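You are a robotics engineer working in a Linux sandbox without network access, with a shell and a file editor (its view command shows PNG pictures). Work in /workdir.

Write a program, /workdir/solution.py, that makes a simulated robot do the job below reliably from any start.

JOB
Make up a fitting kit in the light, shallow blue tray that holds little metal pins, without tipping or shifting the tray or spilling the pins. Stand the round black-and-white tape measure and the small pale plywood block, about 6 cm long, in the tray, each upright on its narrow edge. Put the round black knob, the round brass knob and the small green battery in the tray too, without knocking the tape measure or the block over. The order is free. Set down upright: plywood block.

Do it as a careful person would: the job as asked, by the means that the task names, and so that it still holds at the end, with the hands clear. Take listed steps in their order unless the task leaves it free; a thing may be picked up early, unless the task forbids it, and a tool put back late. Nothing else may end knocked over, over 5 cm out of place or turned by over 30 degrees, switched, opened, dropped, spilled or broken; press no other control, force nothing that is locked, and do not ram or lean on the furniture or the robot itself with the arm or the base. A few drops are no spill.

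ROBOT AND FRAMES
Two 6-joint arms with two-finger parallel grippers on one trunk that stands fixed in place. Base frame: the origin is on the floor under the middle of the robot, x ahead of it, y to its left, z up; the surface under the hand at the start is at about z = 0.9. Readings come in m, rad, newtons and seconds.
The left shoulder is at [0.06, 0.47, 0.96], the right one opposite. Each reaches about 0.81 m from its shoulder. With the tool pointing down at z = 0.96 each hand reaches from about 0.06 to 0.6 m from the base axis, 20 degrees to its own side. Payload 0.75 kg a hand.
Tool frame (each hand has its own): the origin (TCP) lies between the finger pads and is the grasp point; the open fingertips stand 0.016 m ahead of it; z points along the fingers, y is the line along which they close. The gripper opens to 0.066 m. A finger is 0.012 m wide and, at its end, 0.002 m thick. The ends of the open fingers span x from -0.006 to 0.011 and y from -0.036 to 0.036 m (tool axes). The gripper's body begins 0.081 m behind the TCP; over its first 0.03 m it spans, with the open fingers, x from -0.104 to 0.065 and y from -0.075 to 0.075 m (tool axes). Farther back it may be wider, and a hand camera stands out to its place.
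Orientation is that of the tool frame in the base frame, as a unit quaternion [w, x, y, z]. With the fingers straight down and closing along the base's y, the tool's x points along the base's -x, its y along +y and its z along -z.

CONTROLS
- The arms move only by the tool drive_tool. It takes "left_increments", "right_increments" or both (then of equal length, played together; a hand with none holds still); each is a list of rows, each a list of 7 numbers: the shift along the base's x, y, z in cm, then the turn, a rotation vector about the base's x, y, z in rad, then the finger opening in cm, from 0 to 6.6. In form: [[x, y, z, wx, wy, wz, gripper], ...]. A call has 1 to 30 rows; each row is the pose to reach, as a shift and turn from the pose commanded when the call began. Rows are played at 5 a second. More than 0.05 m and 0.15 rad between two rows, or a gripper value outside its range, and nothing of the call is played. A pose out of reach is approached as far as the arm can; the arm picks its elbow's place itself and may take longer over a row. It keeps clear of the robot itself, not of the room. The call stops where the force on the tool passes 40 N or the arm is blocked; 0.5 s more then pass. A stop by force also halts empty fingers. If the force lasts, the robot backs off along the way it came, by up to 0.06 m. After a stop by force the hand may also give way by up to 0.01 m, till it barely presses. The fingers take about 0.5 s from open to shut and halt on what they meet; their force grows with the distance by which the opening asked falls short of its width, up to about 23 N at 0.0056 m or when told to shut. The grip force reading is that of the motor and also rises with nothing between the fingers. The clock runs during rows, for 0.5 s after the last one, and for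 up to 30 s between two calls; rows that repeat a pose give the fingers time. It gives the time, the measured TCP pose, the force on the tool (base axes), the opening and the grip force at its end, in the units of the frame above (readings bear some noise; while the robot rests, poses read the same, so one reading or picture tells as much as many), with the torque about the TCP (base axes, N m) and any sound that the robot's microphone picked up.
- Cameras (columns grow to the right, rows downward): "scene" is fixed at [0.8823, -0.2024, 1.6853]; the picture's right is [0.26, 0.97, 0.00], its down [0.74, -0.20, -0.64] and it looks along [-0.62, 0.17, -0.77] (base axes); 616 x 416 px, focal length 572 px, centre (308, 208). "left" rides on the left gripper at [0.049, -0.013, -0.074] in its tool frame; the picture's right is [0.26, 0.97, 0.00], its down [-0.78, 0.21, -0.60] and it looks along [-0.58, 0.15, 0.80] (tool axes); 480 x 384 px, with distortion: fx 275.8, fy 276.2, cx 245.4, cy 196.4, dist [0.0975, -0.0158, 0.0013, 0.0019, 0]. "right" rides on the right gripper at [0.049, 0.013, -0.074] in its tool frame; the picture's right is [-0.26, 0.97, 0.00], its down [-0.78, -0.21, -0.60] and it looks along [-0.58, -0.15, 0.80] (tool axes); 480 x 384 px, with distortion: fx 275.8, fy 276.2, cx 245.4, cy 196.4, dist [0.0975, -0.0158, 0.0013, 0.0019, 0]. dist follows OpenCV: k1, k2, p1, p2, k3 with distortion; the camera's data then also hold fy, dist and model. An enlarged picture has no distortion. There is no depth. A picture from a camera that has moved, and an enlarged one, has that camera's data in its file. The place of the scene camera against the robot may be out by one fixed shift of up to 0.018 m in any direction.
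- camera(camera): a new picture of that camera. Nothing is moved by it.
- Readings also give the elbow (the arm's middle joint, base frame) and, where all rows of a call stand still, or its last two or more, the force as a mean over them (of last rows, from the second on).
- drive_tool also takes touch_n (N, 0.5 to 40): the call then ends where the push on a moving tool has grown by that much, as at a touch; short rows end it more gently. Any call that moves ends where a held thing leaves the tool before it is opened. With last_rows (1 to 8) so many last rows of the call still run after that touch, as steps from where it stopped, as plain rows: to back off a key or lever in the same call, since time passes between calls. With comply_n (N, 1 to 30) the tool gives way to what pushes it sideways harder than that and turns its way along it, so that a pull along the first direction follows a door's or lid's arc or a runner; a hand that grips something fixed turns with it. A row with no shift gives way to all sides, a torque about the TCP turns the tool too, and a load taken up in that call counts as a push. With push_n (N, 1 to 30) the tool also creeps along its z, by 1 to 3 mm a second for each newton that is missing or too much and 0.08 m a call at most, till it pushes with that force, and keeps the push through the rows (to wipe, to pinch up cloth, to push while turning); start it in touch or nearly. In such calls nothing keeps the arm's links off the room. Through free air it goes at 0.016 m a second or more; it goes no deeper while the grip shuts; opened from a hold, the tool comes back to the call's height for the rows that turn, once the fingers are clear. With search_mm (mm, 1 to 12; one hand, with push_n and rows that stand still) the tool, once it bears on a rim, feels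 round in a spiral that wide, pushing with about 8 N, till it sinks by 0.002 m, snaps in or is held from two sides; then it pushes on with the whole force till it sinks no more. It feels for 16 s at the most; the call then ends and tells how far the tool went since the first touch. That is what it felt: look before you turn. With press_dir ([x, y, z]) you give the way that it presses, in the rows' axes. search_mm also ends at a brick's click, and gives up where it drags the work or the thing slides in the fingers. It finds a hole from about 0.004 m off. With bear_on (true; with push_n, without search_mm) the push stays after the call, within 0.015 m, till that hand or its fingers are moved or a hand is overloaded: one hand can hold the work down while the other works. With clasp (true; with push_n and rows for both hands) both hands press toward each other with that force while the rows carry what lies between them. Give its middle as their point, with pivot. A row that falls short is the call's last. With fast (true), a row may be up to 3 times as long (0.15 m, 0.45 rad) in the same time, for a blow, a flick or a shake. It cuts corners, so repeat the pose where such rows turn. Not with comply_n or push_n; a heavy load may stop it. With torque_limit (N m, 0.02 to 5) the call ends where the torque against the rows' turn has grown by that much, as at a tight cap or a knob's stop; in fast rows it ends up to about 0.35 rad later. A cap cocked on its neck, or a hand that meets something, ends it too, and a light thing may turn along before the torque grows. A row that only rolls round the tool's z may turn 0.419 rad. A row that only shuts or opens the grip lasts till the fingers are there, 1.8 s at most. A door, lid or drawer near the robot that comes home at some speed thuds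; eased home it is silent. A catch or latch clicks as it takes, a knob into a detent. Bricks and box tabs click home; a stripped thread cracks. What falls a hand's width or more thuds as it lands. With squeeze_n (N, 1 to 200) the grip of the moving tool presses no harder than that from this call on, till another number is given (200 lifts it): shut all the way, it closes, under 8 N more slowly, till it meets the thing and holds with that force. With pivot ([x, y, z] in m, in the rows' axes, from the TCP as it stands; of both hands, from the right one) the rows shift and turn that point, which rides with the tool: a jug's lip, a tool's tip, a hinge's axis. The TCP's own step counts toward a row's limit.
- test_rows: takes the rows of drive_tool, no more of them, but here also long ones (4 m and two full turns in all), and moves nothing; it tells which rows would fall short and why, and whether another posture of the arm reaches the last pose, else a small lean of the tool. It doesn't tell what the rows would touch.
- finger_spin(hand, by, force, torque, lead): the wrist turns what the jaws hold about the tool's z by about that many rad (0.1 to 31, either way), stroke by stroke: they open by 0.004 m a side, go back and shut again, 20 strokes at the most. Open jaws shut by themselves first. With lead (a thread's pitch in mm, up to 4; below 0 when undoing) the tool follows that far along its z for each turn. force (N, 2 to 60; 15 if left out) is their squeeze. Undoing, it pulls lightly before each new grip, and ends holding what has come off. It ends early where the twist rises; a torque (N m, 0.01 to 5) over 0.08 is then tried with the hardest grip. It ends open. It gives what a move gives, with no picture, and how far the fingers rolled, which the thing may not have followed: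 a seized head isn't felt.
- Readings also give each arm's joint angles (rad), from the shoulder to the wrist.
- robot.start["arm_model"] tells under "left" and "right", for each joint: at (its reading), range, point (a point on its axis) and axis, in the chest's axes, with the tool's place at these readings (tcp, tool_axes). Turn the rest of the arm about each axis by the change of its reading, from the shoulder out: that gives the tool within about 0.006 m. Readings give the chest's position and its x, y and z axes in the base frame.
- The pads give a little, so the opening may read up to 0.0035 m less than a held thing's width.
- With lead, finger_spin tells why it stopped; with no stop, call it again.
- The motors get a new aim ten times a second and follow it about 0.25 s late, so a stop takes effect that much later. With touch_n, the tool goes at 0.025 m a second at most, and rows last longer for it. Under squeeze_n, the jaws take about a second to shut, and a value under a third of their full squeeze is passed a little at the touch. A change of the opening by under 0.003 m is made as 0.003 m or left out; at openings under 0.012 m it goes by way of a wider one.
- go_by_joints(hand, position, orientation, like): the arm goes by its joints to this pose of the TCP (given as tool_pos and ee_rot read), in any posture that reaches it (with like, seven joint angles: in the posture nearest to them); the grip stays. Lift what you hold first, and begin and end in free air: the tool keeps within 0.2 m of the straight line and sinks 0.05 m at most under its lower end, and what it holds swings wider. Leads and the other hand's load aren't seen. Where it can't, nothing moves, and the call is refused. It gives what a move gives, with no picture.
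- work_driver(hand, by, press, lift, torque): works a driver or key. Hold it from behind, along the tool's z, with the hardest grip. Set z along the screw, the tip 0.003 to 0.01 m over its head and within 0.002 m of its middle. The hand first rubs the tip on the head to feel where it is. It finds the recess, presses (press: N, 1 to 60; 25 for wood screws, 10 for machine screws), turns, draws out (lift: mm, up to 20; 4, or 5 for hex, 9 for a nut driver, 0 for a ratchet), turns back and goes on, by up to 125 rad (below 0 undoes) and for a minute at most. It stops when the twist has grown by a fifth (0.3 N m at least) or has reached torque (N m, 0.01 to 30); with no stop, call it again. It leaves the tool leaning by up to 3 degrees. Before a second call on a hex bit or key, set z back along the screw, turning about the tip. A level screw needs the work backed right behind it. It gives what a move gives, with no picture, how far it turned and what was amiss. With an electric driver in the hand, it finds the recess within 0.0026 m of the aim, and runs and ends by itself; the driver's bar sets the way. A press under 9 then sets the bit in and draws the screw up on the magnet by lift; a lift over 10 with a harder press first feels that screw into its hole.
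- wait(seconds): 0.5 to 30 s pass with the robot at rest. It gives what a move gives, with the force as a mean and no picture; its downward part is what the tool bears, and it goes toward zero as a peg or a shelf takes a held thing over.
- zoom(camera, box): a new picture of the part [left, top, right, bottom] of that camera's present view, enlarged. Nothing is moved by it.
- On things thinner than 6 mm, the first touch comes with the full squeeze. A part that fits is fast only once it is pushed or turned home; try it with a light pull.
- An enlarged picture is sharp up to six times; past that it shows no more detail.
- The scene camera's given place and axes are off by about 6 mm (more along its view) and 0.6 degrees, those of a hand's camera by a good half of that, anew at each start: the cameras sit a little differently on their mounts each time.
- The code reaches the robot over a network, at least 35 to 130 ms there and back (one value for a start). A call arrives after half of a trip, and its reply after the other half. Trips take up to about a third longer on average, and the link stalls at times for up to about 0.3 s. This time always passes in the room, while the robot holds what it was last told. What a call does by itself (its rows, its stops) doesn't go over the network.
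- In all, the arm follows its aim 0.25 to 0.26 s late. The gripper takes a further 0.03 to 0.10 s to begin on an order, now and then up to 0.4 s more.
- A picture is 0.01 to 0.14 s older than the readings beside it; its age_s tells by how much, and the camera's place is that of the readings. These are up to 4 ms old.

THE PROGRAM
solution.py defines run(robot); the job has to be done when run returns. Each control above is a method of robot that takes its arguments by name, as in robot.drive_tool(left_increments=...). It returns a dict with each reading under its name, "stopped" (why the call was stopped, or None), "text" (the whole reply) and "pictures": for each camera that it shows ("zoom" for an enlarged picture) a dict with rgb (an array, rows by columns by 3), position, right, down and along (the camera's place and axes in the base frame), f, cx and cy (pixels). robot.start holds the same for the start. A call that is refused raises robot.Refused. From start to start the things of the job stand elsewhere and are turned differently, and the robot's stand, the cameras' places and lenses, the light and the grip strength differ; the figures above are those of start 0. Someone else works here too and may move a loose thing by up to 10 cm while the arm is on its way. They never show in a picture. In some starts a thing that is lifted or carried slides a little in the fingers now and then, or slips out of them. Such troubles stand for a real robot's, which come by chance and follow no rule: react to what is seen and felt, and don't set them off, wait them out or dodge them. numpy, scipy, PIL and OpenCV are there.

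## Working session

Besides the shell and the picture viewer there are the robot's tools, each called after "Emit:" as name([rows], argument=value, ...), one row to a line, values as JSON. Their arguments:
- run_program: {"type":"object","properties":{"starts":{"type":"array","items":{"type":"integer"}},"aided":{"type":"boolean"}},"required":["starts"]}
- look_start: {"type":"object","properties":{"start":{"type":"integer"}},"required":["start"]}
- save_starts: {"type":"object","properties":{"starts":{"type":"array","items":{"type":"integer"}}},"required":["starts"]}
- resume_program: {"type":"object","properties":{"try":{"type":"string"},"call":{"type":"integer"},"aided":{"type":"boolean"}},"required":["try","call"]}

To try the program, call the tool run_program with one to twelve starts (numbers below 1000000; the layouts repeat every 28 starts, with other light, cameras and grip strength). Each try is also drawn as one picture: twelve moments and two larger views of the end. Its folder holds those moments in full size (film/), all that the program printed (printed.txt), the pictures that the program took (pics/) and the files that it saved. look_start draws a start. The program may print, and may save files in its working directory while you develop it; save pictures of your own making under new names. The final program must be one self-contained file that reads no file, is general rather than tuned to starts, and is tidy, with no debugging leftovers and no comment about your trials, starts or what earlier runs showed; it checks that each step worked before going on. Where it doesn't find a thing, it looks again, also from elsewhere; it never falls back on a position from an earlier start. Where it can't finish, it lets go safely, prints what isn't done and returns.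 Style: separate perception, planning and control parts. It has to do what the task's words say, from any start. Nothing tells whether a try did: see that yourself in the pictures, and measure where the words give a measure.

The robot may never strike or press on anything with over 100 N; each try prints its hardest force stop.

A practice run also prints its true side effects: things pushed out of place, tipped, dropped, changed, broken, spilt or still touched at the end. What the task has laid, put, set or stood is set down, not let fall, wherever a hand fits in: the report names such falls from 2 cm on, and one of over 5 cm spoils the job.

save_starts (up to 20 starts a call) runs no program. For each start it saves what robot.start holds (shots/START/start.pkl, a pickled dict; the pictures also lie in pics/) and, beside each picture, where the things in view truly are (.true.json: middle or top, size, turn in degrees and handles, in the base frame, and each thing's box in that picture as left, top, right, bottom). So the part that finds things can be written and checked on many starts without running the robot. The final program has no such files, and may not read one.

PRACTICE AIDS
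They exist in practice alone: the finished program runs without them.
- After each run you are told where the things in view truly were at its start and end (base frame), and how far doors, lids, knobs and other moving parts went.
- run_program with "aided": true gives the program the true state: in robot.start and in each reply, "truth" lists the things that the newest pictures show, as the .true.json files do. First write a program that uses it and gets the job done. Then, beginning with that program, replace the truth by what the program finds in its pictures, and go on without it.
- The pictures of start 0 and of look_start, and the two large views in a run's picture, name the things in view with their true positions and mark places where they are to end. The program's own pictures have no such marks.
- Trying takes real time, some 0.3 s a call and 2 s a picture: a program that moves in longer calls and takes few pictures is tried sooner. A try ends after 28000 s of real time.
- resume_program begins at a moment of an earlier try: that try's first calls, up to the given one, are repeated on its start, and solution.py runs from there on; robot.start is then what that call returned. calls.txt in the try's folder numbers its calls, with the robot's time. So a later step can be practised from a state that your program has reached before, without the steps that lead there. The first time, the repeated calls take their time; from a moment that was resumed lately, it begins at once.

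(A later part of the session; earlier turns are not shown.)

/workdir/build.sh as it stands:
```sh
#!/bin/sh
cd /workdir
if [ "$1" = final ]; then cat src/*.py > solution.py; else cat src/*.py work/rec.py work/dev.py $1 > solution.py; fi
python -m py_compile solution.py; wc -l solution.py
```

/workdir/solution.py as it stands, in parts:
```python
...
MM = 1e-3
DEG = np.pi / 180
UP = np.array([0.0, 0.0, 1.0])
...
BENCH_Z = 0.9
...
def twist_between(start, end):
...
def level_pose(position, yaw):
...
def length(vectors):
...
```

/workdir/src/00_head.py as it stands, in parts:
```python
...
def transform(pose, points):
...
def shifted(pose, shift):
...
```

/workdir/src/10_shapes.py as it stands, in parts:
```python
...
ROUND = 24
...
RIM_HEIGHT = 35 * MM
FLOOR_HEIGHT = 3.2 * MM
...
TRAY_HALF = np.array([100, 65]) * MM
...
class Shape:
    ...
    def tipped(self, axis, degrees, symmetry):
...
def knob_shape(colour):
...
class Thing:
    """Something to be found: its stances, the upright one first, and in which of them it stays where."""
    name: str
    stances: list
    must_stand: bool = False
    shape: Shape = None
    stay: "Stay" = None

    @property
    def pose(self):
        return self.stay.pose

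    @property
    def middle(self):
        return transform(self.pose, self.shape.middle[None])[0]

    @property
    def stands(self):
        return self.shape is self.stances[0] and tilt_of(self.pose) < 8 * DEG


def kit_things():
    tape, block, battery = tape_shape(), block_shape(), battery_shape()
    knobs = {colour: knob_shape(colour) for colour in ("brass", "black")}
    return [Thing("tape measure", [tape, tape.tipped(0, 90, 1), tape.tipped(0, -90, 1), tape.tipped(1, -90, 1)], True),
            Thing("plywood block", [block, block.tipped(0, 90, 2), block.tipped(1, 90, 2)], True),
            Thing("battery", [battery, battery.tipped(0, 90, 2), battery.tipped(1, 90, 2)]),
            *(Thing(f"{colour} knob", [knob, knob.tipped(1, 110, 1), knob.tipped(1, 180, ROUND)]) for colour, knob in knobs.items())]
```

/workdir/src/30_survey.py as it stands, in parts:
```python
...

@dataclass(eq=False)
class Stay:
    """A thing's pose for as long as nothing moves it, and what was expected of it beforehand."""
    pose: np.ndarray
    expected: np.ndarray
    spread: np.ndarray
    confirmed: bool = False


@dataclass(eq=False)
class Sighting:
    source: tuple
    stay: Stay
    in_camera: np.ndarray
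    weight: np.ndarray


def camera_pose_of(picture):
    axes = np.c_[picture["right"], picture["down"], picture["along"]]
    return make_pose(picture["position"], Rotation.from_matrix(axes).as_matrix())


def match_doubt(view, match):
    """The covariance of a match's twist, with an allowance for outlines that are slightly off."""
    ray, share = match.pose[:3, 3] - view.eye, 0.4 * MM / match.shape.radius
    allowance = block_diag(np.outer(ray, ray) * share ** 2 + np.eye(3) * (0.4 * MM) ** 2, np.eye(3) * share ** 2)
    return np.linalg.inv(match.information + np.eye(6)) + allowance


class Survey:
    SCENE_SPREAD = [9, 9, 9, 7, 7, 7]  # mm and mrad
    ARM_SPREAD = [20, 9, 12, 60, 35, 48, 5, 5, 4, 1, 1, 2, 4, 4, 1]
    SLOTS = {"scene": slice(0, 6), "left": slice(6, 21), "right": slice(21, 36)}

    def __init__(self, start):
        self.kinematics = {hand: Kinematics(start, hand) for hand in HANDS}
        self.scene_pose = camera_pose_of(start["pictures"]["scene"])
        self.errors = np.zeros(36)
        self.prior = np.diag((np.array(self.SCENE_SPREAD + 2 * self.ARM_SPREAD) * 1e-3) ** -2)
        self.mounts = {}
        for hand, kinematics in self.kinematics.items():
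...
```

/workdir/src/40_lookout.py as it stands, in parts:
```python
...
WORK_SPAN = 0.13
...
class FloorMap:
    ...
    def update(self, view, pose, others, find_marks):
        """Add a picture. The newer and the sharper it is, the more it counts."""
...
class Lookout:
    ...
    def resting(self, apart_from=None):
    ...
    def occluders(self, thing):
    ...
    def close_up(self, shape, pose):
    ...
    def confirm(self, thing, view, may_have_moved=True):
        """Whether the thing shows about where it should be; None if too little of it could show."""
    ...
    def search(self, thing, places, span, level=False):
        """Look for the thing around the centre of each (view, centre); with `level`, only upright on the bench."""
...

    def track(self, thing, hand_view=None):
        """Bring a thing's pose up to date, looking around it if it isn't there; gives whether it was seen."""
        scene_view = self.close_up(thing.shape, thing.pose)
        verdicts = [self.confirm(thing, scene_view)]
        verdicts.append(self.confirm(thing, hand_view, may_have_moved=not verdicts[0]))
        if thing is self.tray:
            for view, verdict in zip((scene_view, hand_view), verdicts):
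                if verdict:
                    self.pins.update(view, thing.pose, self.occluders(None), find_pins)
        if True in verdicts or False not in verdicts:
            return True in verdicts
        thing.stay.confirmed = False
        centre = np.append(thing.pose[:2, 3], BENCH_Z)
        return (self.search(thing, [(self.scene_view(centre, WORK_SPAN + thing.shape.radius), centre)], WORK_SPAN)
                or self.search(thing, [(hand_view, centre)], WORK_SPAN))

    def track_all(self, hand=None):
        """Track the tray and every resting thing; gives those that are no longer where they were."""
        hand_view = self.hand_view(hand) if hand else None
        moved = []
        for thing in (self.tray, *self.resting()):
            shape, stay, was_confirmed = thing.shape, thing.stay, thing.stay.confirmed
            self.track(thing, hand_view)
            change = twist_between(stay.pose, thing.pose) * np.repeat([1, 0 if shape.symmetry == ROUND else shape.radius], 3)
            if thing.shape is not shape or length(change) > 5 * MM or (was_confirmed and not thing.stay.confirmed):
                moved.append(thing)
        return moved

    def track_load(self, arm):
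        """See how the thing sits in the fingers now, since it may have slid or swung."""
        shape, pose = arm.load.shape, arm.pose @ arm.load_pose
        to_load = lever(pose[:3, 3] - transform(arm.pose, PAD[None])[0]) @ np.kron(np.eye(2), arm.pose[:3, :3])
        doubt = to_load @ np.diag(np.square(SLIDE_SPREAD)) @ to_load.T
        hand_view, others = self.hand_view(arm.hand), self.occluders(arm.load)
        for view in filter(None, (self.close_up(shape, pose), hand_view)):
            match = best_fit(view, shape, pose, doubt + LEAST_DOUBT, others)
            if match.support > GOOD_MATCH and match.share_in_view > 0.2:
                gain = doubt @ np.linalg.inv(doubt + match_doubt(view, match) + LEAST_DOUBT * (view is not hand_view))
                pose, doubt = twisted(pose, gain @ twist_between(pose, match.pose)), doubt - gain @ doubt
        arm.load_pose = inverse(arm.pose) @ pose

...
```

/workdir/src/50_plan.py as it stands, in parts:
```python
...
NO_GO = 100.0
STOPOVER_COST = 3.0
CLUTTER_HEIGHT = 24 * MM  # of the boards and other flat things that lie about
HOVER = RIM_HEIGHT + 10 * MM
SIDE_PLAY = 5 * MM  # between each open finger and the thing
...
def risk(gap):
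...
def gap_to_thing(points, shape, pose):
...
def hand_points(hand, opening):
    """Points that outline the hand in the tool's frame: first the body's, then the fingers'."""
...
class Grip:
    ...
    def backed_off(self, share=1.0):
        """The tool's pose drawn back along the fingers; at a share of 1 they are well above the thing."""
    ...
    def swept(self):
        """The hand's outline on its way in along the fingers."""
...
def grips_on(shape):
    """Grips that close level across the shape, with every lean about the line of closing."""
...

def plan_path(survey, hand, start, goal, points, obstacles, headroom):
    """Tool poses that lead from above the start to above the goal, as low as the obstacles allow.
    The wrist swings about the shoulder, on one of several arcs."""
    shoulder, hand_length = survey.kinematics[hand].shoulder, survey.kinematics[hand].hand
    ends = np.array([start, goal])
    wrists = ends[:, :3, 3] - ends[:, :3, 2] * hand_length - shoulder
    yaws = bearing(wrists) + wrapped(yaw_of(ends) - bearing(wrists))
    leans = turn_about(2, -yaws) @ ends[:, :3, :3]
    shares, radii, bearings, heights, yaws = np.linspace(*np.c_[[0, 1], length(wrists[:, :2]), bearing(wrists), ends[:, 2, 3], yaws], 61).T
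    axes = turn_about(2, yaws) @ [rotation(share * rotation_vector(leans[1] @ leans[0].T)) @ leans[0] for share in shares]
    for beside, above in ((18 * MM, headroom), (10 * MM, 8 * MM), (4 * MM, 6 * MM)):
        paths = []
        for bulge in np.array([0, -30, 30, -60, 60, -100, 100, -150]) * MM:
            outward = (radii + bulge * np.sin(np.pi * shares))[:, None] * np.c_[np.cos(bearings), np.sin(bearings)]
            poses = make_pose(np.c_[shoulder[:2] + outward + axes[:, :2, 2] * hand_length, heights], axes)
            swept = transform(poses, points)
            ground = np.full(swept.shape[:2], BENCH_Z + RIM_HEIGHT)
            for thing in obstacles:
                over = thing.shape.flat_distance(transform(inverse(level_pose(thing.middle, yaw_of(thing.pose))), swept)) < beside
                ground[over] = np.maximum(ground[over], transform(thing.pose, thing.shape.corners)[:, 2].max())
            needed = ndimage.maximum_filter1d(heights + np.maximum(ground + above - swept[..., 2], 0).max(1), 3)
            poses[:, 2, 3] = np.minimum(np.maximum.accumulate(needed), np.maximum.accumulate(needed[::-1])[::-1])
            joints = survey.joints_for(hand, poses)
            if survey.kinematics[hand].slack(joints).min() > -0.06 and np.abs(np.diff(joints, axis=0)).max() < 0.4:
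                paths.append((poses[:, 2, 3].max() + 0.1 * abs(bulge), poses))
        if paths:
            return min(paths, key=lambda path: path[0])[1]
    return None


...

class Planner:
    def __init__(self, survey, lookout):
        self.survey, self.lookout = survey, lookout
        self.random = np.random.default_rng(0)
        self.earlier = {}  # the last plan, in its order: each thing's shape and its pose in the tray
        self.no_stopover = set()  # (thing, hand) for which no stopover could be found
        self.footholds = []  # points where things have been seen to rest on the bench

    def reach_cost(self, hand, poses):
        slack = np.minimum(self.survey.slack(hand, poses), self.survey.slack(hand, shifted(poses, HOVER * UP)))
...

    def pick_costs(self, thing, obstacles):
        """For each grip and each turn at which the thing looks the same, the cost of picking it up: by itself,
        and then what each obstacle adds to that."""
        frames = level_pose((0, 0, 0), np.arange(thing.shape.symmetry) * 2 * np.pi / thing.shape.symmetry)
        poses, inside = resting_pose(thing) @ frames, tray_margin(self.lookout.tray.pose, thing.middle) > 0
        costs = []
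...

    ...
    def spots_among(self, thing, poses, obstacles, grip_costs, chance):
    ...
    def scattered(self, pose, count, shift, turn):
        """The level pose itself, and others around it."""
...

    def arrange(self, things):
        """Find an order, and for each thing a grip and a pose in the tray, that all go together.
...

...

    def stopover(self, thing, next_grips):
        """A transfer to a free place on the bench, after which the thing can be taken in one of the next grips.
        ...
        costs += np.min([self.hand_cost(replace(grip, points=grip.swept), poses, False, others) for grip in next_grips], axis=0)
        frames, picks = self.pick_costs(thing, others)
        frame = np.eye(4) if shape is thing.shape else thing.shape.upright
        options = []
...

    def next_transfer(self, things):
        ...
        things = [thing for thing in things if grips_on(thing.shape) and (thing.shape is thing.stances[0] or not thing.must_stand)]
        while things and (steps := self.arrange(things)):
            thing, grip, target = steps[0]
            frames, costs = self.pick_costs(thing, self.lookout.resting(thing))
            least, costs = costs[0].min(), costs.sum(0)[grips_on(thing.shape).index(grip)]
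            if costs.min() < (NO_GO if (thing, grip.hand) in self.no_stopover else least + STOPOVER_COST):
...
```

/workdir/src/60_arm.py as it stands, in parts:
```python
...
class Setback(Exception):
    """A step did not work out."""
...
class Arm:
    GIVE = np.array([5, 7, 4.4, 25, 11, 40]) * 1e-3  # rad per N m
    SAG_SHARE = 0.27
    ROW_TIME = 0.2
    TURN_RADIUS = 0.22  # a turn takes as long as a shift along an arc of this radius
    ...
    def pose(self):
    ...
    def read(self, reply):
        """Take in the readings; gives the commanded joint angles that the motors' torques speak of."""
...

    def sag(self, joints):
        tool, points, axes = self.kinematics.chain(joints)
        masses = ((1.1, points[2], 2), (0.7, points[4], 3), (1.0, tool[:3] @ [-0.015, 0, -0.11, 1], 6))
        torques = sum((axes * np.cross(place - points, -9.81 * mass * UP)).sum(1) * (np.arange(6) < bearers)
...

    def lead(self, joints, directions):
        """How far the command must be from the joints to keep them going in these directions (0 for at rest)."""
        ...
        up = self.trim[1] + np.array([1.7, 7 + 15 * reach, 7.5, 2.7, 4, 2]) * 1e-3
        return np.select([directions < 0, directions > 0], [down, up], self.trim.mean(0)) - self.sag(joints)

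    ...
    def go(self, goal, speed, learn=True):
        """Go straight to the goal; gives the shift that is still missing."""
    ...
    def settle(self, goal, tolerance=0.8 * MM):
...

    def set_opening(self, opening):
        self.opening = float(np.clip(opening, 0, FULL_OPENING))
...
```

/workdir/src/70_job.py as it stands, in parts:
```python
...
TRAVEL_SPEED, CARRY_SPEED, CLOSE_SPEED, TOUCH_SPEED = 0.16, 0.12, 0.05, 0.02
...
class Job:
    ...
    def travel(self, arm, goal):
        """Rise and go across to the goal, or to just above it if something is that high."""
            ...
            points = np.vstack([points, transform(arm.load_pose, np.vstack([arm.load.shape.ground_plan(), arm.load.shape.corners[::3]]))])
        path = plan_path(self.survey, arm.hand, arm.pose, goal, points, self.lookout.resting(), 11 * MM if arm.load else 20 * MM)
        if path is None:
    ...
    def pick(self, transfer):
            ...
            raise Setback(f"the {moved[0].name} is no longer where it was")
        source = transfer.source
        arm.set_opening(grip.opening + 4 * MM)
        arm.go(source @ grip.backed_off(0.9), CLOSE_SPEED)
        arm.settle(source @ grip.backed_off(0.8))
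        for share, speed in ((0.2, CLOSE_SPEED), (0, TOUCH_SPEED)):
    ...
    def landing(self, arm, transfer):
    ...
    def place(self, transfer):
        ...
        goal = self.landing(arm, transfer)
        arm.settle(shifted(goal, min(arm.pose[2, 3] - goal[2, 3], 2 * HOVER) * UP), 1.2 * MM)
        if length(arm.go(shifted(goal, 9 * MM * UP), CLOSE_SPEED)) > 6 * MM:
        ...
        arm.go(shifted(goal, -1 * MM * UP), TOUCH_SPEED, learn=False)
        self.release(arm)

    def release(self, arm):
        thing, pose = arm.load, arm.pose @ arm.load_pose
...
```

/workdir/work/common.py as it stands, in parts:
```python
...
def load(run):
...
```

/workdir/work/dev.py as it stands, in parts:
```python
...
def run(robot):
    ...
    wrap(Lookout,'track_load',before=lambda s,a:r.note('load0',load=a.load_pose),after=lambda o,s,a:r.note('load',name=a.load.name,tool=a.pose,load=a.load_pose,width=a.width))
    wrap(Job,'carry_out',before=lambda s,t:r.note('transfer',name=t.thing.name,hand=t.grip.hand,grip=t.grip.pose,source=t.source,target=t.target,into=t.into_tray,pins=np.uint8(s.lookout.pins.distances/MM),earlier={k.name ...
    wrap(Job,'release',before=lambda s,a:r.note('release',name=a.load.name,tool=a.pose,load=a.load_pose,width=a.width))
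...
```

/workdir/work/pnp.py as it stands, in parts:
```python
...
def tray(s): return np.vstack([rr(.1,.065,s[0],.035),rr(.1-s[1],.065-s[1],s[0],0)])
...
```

View /workdir/work/p.png

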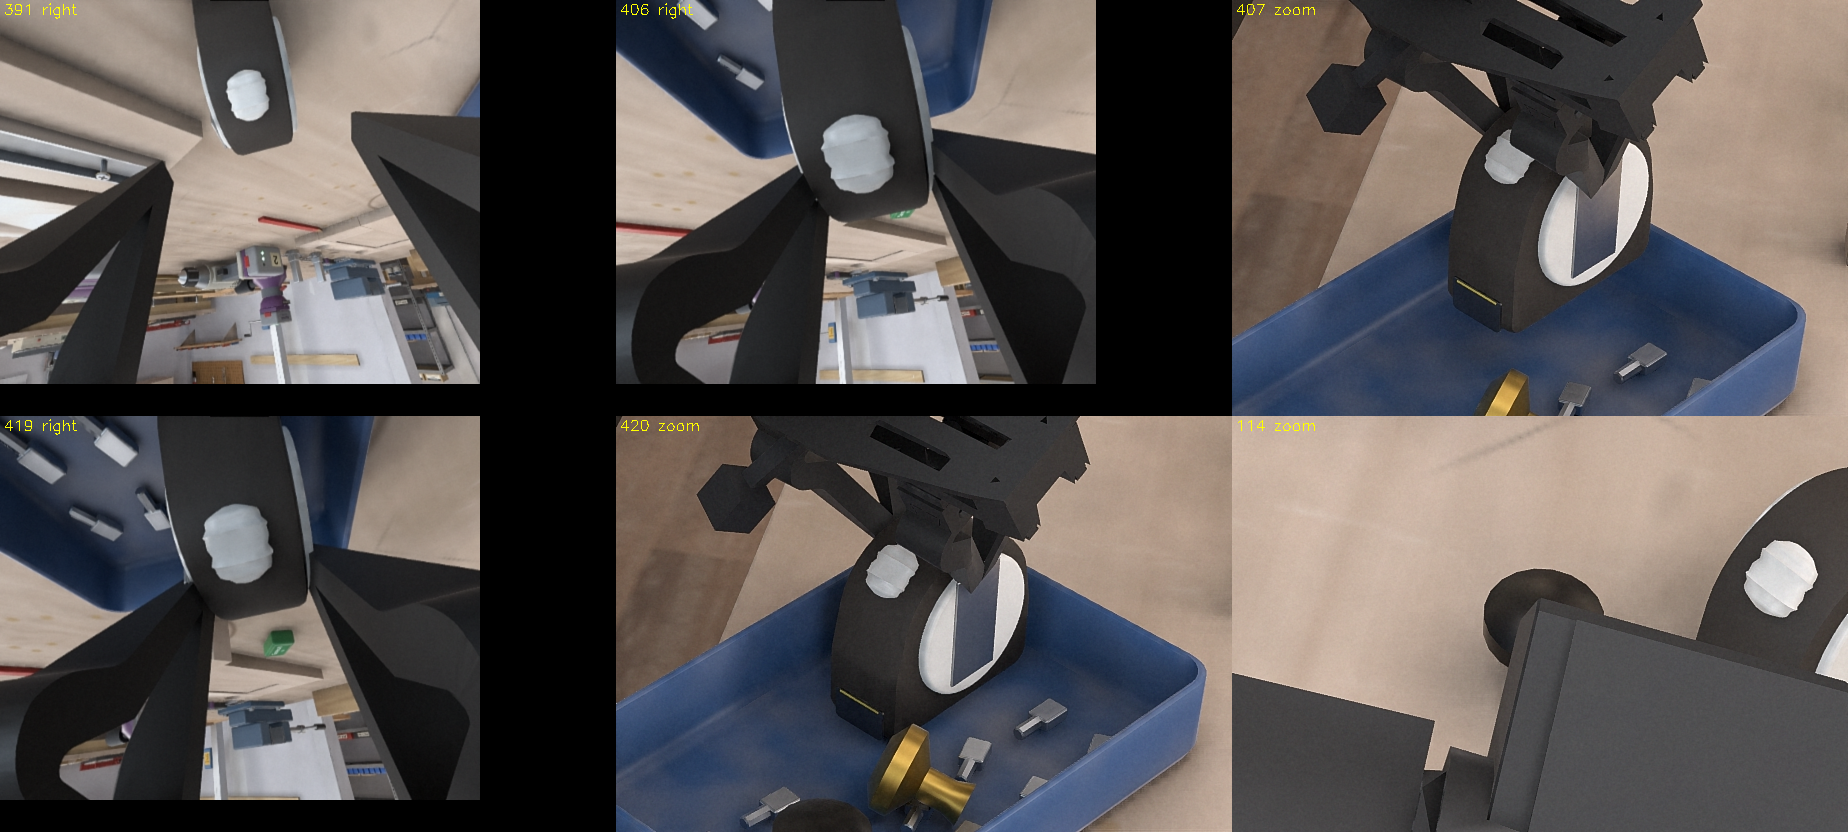

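```bash
cd /workdir; cp -r src work/src_v1; python - <<'E'
import re
def sub(fn,a,b,cnt=1):
    s=open(fn).read(); assert a in s,(fn,a); open(fn,'w').write(s.replace(a,b,cnt))
def between(fn,a,b,new):
    s=open(fn).read(); i=s.index(a); j=s.index(b,i) if b else len(s); open(fn,'w').write(s[:i]+new+s[j:])
open('work/ed.py','w').write('''
def sub(fn,a,b,cnt=1):
    fn='/workdir/src/'+fn; s=open(fn).read(); assert a in s,(fn,a); open(fn,'w').write(s.replace(a,b,cnt))
def between(fn,a,b,new):
    fn='/workdir/src/'+fn; s=open(fn).read(); i=s.index(a); j=s.index(b,i) if b else len(s); open(fn,'w').write(s[:i]+new+s[j:])
''')
f='src/10_shapes.py'
sub(f,"    stances: list\n","    stances: list\n    mass: float = 0.0\n")
between(f,"    knobs = {colour",None,'''    knobs = [(colour, knob_shape(colour), mass) for colour, mass in (("brass", 0.06), ("black", 0.03))]
    return [Thing("tape measure", [tape, tape.tipped(0, 90, 1), tape.tipped(0, -90, 1), tape.tipped(1, -90, 1)], 0.18, must_stand=True),
            Thing("plywood block", [block, block.tipped(0, 90, 2), block.tipped(1, 90, 2)], 0.03, must_stand=True),
            Thing("battery", [battery, battery.tipped(0, 90, 2), battery.tipped(1, 90, 2)], 0.045),
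            *(Thing(f"{colour} knob", [knob, knob.tipped(1, 70.5, 1), knob.tipped(1, 180, ROUND)], mass) for colour, knob, mass in knobs)]
''')
f='src/30_survey.py'
sub(f,"    confirmed: bool = False\n","    confirmed: bool = False\n    misses: int = 0  # how often it has failed to show there\n")
f='src/40_lookout.py'
between(f,"    def track(self, thing","    def track_load",'''    def track(self, thing, hand_view=None):
        """Bring a thing's pose up to date; gives whether it is still where it was, as far as can be told.
        With a hand in the way, a small thing is not searched for, and is reported missing from a place only once."""
        shape, stay = thing.shape, thing.stay
        scene_view = self.close_up(shape, stay.pose)
        verdicts = [self.confirm(thing, scene_view)]
        verdicts.append(self.confirm(thing, hand_view, may_have_moved=not verdicts[0]))
        if thing is self.tray:
            for view, verdict in zip((scene_view, hand_view), verdicts):
                if verdict:
                    self.pins.update(view, thing.pose, self.occluders(None), find_pins)
        if False in verdicts and True not in verdicts:
            stay.confirmed, stay.misses = False, stay.misses + 1
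            centre = np.append(stay.pose[:2, 3], BENCH_Z)
            if hand_view is None or thing is self.tray:
                self.search(thing, [(self.scene_view(centre, WORK_SPAN + shape.radius), centre), (hand_view, centre)], WORK_SPAN)
            if thing.stay is stay:
                return stay.misses > 1
        change = twist_between(stay.pose, thing.pose) * np.repeat([1, 0 if shape.symmetry == ROUND else shape.radius], 3)
        return thing.shape is shape and length(change) < 5 * MM

    def track_all(self, hand=None):
        """Track the tray and every resting thing; gives those that are no longer where they were."""
        hand_view = self.hand_view(hand) if hand else None
        return [thing for thing in (self.tray, *self.resting()) if not self.track(thing, hand_view)]

''')
f='src/50_plan.py'
sub(f,"HOVER = RIM_HEIGHT + 10 * MM","TALLEST = 70 * MM\nHEADROOM = 22 * MM  # under a load, which may slide down in the fingers\nHOVER = RIM_HEIGHT + 15 * MM")
sub(f,"def plan_path(survey, hand, start, goal, points, obstacles, headroom):","def plan_path(survey, hand, start, goal, points, obstacles, least_height):")
sub(f,"for beside, above in ((18 * MM, headroom), (10 * MM, 8 * MM), (4 * MM, 6 * MM)):","for height, beside, above in ((least_height, 18 * MM, HEADROOM), (RIM_HEIGHT, 14 * MM, 17 * MM), (RIM_HEIGHT, 4 * MM, 10 * MM)):")
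sub(f,"ground = np.full(swept.shape[:2], BENCH_Z + RIM_HEIGHT)","ground = np.full(swept.shape[:2], BENCH_Z + height)")
sub(f,'''class Planner:
    def __init__''','''@dataclass(eq=False)
class Step:
    """One thing's part in a layout, which is a list of steps in their order."""
    thing: Thing
    grip: Grip
    pose: np.ndarray
    cost: float


class LayoutSearch:
    """Looks for an order, and for each thing a grip and a pose in the tray, that all go together.
    A thing that has no place is left out."""

    def __init__(self, planner, things):
        self.planner, self.things, self.random = planner, things, planner.random
        self.fixed = [other for other in planner.lookout.resting() if other not in things]
        self.pick_costs = {thing: planner.pick_costs(thing)[1] for thing in things}

    def total(self, layout):
        return sum(step.cost for step in layout) + NO_GO * (len(self.things) - len(layout))

    def grip_costs(self, thing, later=()):
        """What it costs to get the thing into each grip, at once or after a stopover, while the later things still wait."""
        costs = self.pick_costs[thing]
        counted = [True] + [other in self.fixed or other in later for other in self.planner.lookout.resting(thing)]
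        barred = [(thing, grip.hand) in self.planner.no_stopover for grip in grips_on(thing.shape)]
        return np.minimum(costs[counted].sum(0).min(1), np.where(barred, NO_GO, STOPOVER_COST + costs[0].min()))

    def spots(self, thing, poses, chance):
        return self.planner.spots_among(thing, poses, self.fixed, self.grip_costs(thing), chance)

    def improve(self, order, spots, chosen, chances):
        """Move each thing in turn to its best spot among the others, by less and less chance."""
        for chance in chances:
            layout = []
            for rank, thing in enumerate(order):
                own = spots[thing]
                costs = own.costs + self.grip_costs(thing, order[rank + 1:])[own.grips]
                for step in layout:
                    costs += risk(gap_to_thing(own.points, step.thing.shape, np.float32(step.pose)))
                    costs += 0.15 * (step.thing.must_stand and not thing.must_stand)
                hindrance = sum(risk(gap_to_thing(spots[other].points[chosen[other]], thing.shape, np.float32(own.poses)))
                                for other in order[rank + 1:] if other in chosen)
                best = chosen[thing] = np.argmin(costs + hindrance - chance * self.random.gumbel(size=len(costs)))
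                layout.append(Step(thing, grips_on(thing.shape)[own.grips[best]], own.poses[best], costs[best]))
        return layout

    def refined(self, layout, shift, turn):
        spots = {step.thing: self.spots(step.thing, self.planner.scattered(step.pose, 150, shift, turn), 0.3) for step in layout}
        chosen = {step.thing: np.abs((spots[step.thing].poses - step.pose) * [1, 1, 1, 30]).sum((1, 2)).argmin()
                  for step in layout if len(spots[step.thing].costs)}
        return self.improve(list(chosen), spots, chosen, (0.1, 0, 0, 0))

    def best(self, earlier):
        """The earlier layout, adjusted, if it still serves; else the best of it and of many new drafts."""
        kept = self.refined(earlier, 4 * MM, 8 * DEG)
        if self.total(kept) < min(sum(step.cost for step in earlier) + 1, NO_GO):
            return kept
        spots = {}
        for thing in self.things:
            places = self.random.uniform(-1, 1, (20000, 3)) * [*(TRAY_HALF - 15 * MM), np.pi]
            poses = level_pose(np.c_[places[:, :2], np.full(len(places), FLOOR_HEIGHT)], places[:, 2])
            spots[thing] = self.spots(thing, self.planner.lookout.tray.pose @ poses, 1.0)
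        things = [thing for thing in self.things if len(spots[thing].costs)]
        drafts = [self.improve(list(self.random.permutation(things)), spots, {}, (1.0, 0.4, 0, 0)) for _ in range(2 * len(things) ** 2)]
        for count, shift, turn in ((4, 7 * MM, 14 * DEG), (2, 4 * MM, 8 * DEG)):
            drafts = [self.refined(draft, shift, turn) for draft in sorted(drafts, key=self.total)[:count]]
        return min([kept, *drafts], key=self.total)


class Planner:
    def __init__''')
sub(f,"        self.earlier = {}  # the last plan, in its order: each thing's shape and its pose in the tray","        self.layout = []")
sub(f,'''    def pick_costs(self, thing, obstacles):
        """For each grip and each turn at which the thing looks the same, the cost of picking it up: by itself,
        and then what each obstacle adds to that."""
''','''    def pick_costs(self, thing):
        """The turns at which the thing looks the same; and for each grip and each such turn, the cost of picking
        it up: first by itself, and then what each of the other things adds to that."""
        obstacles = self.lookout.resting(thing)
''')
between(f,"    def arrange(self","    def stopover","")
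sub(f,"self.pick_costs(thing, others)","self.pick_costs(thing)")
between(f,"        while things and (steps","            least, costs",'''        while things:
            self.layout = LayoutSearch(self, things).best([step for step in self.layout if step.thing in things])
            if not self.layout:
                break
            thing, grip, target = self.layout[0].thing, self.layout[0].grip, self.layout[0].pose
            frames, costs = self.pick_costs(thing)
''')
f='src/60_arm.py'
between(f,"        masses = ((1.1","    def lead",'''        masses = ((0.3, points[2], 2), (0.19, points[4], 3), (0.27, tool[:3] @ [-0.015, 0, -0.11, 1], 6),
                  (self.load.mass if self.load else 0.0, tool[:3, 3], 6))
        return self.GIVE * sum((axes * np.cross(place - points, -9.81 * mass * UP)).sum(1) * (np.arange(6) < bearers)
                               for mass, place, bearers in masses)

''')
sub(f,"    SAG_SHARE = 0.27\n","")
sub(f,"    def sag(self, joints):\n",'    def sag(self, joints):\n        """How far the joints give under the load, and under that part of the arm\'s mass which the motors don\'t offset."""\n')
E
grep -n "def read" -A10 src/60_arm.py; cat work/sag.py | head -40; ls -l --time-style=full-iso runs/005*/printed.txt runs/005*/solution.py | awk '{print $7,$9}' | sort
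```

```text
34:    def read(self, reply):
35-        """Take in the readings; gives the commanded joint angles that the motors' torques speak of."""
36-        self.joints = self.kinematics.from_reading(reply[f"{self.hand}_joint angles"])
37-        self.width = reply[f"{self.hand}_width"]
38-        _, points, axes = self.kinematics.chain(self.joints)
39-        force = reply.get(f"{self.hand}_mean force", reply[f"{self.hand}_wrist_force"])
40-        torques = np.cross(axes, points[4] - points) @ force + axes @ reply[f"{self.hand}_wrist_torque"]
41-        return self.joints - self.GIVE * torques - self.sag(self.joints)
42-
43-    def sag(self, joints):
44-        """How far the joints give under the load, and under that part of the arm's mass which the motors don't offset."""
import sys; sys.path.insert(0,'..')
from common import *; from solution import *
from scipy.optimize import least_squares
np.set_printoptions(linewidth=220,suppress=True,precision=1)
def grav(K,q):
    T,P,A=K.chain(q)
    pts=np.array([P[2],P[4],transform(T,np.array([[-.015,0,-.11]]))[0]]); m=np.array([1.1,.7,1.0])
    out=np.zeros(6)
    for j in range(6):
        for k,first in enumerate((1,2,5)):
            if j<=first: out[j]+=A[j]@np.cross(pts[k]-P[j],[0,0,-9.81*m[k]])
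    return out
ALL=[]
for run in sorted(glob.glob('../runs/005_*')):
    L=load(run)
    class R: start=L[0][2]
    for h in HANDS:
        a=Arm(R,h); K=a.kin; D=[]; prev=(a.joints,a.felt_lag,grav(K,a.joints))
        for n,k,o in L:
            if n=='drive_tool' and h+'_increments' in k:
                a.read(o); cur=(a.joints,a.felt_lag,grav(K,a.joints))
                D.append((K,prev,np.array(k[h+'_increments'][-1][:6])/[100,100,100,1,1,1],cur)); prev=cur
        ALL.append(D)
def f(x,D):
    E=[]
    for K,a,row,b in D:
        g=lambda s:K.forward(s[0]+s[1]*x[6:12]-x[:6]*1e-3*s[2])
        E.append(twist_between(twisted(g(a),row),g(b))*[1e3,1e3,1e3,200,200,200])
    return np.r_[np.ravel(E),x[:6]*.01,(x[6:12]-1)*30]
x0=np.r_[np.zeros(6),np.ones(6)]
for D in ALL:
    r=least_squares(f,x0,args=(D,),loss='soft_l1',max_nfev=6); print(r.x,np.std(f(x0,D)[:-12].reshape(-1,6),0),np.std(r.fun[:-12].reshape(-1,6),0))
print(D[5][1])
13:42:40.513874018 runs/005_start3/solution.py
13:42:40.523528887 runs/005_start14/solution.py
13:42:40.756756664 runs/005_start3/printed.txt
13:42:40.771280383 runs/005_start14/printed.txt
13:42:41.516537268 runs/005_start27/solution.py
13:42:41.663433060 runs/005_start16/solution.py
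13:42:41.771767393 runs/005_start27/printed.txt
13:42:41.918866374 runs/005_start16/printed.txt
13:43:16.196234121 runs/005_start1/solution.py
13:43:16.261217217 runs/005_start6/solution.py
13:43:16.446448016 runs/005_start1/printed.txt
13:43:16.539654730 runs/005_start6/printed.txt
13:43:18.099654787 runs/005_start2/solution.py
13:43:18.143984345 runs/005_start5/solution.py
13:43:18.355654796 runs/005_start2/printed.txt
13:43:18.433390908 runs/005_start5/printed.txt
```

```bash
cd /workdir/work; python - <<'E'
from ed import *
f='60_arm.py'
sub(f,"    def sag(self, joints):","    def sag(self, joints, load=None):")
sub(f,"(self.load.mass if self.load else 0.0, tool","(load.mass if load else 0.0, tool")
sub(f,"self.trim.mean(0)) - self.sag(joints)","self.trim.mean(0)) - self.sag(joints, self.load)")
sub(f,'''    def set_opening(self''','''    def touch_down(self, goal, deepest):
        """Lower the tool toward the goal and on, step by step, till something holds it up."""
        for depth in np.append(np.arange(0, deepest - 1 * MM, 3 * MM), deepest):
            height = self.pose[2, 3]
            short = -self.go(shifted(goal, -depth * UP), 0.02, learn=False)[2]
            if short > 2 * MM and height - self.pose[2, 3] < 1.2 * MM:
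                return

    def set_opening(self''')
f='70_job.py'
sub(f,"self.lookout.resting(), 11 * MM if arm.load else 20 * MM)","self.lookout.resting(), RIM_HEIGHT if arm.load else TALLEST)")
between(f,"        source = transfer.source\n        arm.set_opening(grip.opening + 4","        arm.settle(source @ grip.backed_off(0.8))",'''        arm.go(transfer.source @ grip.backed_off(), CLOSE_SPEED)
        if not self.lookout.track(thing, self.lookout.hand_view(arm.hand)):
            raise Setback(f"the {thing.name} is no longer where it was")
        source = transfer.source
        arm.set_opening(grip.opening + 4 * MM)
''')
between(f,"        arm.settle(shifted(goal, min(arm.pose","        self.release(arm)\n\n    def release",'''        arm.settle(shifted(goal, (arm.pose[2, 3] - goal[2, 3] - 8 * MM) * UP), 1.5 * MM)
        if length(arm.go(shifted(goal, 10 * MM * UP), CLOSE_SPEED)) > 8 * MM:
            raise Setback(f"the {transfer.thing.name} met something on its way down")
        self.lookout.track_load(arm)
        goal = self.landing(arm, transfer)
        arm.settle(shifted(goal, 5 * MM * UP), 1.1 * MM)
        finger_room = transform(goal, hand_points(arm.hand, arm.width))[:, 2].min() - transfer.target[2, 3]
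        arm.touch_down(goal, np.clip(finger_room, 3 * MM, 9 * MM))
''')
E
sed -i "s/,earlier={k.name:v for k,v in s.planner.earlier.items()}/,layout=[(k.thing.name,k.pose,k.cost) for k in s.planner.layout]/" dev.py
cat plantest.py; cd ..; ./build.sh
```

```text
from lib import *
class R: pass
def world(s):
    r=R(); r.start=start(s); sv=Survey(r.start); lk=Lookout(r,sv,{}); TT=truth(s); T=truths({'truth':TT})
    for t in [lk.tray]+lk.things:
        if t.name in T: t.shape=t.stances[0]; t.stay=sv.begin_stay(T[t.name],LEVEL_SPREAD)
    lk.pins=pickle.load(open('pinmap.pkl','rb'))
    return sv,lk,Planner(sv,lk)
def picture(lk,plan,k=2):
    im=np.zeros((200*k,240*k,3),np.uint8); Ti=inverse(lk.tray.pose)
    px=lambda P:((transform(Ti,P)[:,:2]/MM*[1,-1]+[120,100])*k).round().astype(np.int32)
    for u in px(transform(lk.tray.pose,lk.pins.cells[lk.pins.distances==0])): cv2.circle(im,tuple(u),1,(110,110,110),-1)
    cv2.rectangle(im,(23*k,38*k),(217*k,162*k),(60,90,255),2)
    col={'tape measure':(255,255,255),'plywood block':(255,170,120),'battery':(0,255,0),'brass knob':(255,255,0),'black knob':(255,0,255)}
    for i,(t,g,P) in enumerate(plan):
        cv2.polylines(im,[cv2.convexHull(px(transform(P,t.shape.corners)))],True,col[t.name],2); W=transform(P,g.points)
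        for u in px(W[W[:,2]<.945]): cv2.circle(im,tuple(u),1,col[t.name],-1)
        cv2.putText(im,f'{i+1}{g.hand[0]}{round(np.arccos(-g.pose[2,2])/DEG)}',tuple(px(P[None,:3,3])[0]+[-16,5]),0,.45,col[t.name],1)
    for h,c in zip(HANDS,((0,255,255),(255,0,0))):
        d=lk.survey.kinematics[h].shoulder-lk.tray.pose[:3,3]; cv2.circle(im,tuple(px((lk.tray.pose[:3,3]+d/length(d)*.097)[None])[0]),5,c,-1)
    return im
if __name__=='__main__':
    ims=[];lab=[]
    for s in map(int,sys.argv[2:]):
        sv,lk,pl=world(s); t=time.time(); plan=pl.arrange(lk.resting())
        st=[th.name[:5] for i,(th,g,P) in enumerate(plan) if pl.pick_costs(th,[p[0] for p in plan[i+1:]])[1].sum(0)[grips_on(th.shape).index(g)].min()>STOPOVER_COST+.5]
        print(s,len(lk.resting()),len(plan),round(pl.total,1),st,round(time.time()-t),flush=True); ims.append(picture(lk,plan)); lab.append(f'{s} {pl.total:.1f} {st}')
    sheet(ims,4,sys.argv[1],lab)
1802 solution.py
```

```bash
cd /workdir/work; python - <<'E'
from ed import *
f='70_job.py'
sub(f,'''        arm.settle(shifted(goal, (arm.pose[2, 3] - goal[2, 3] - 8''','''        if length((goal - arm.pose)[:2, 3]) > 10 * MM:
            self.travel(arm, goal)
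        arm.settle(shifted(goal, (arm.pose[2, 3] - goal[2, 3] - 8''')
E
cd ..; ./build.sh
```

```text
1804 solution.py
```

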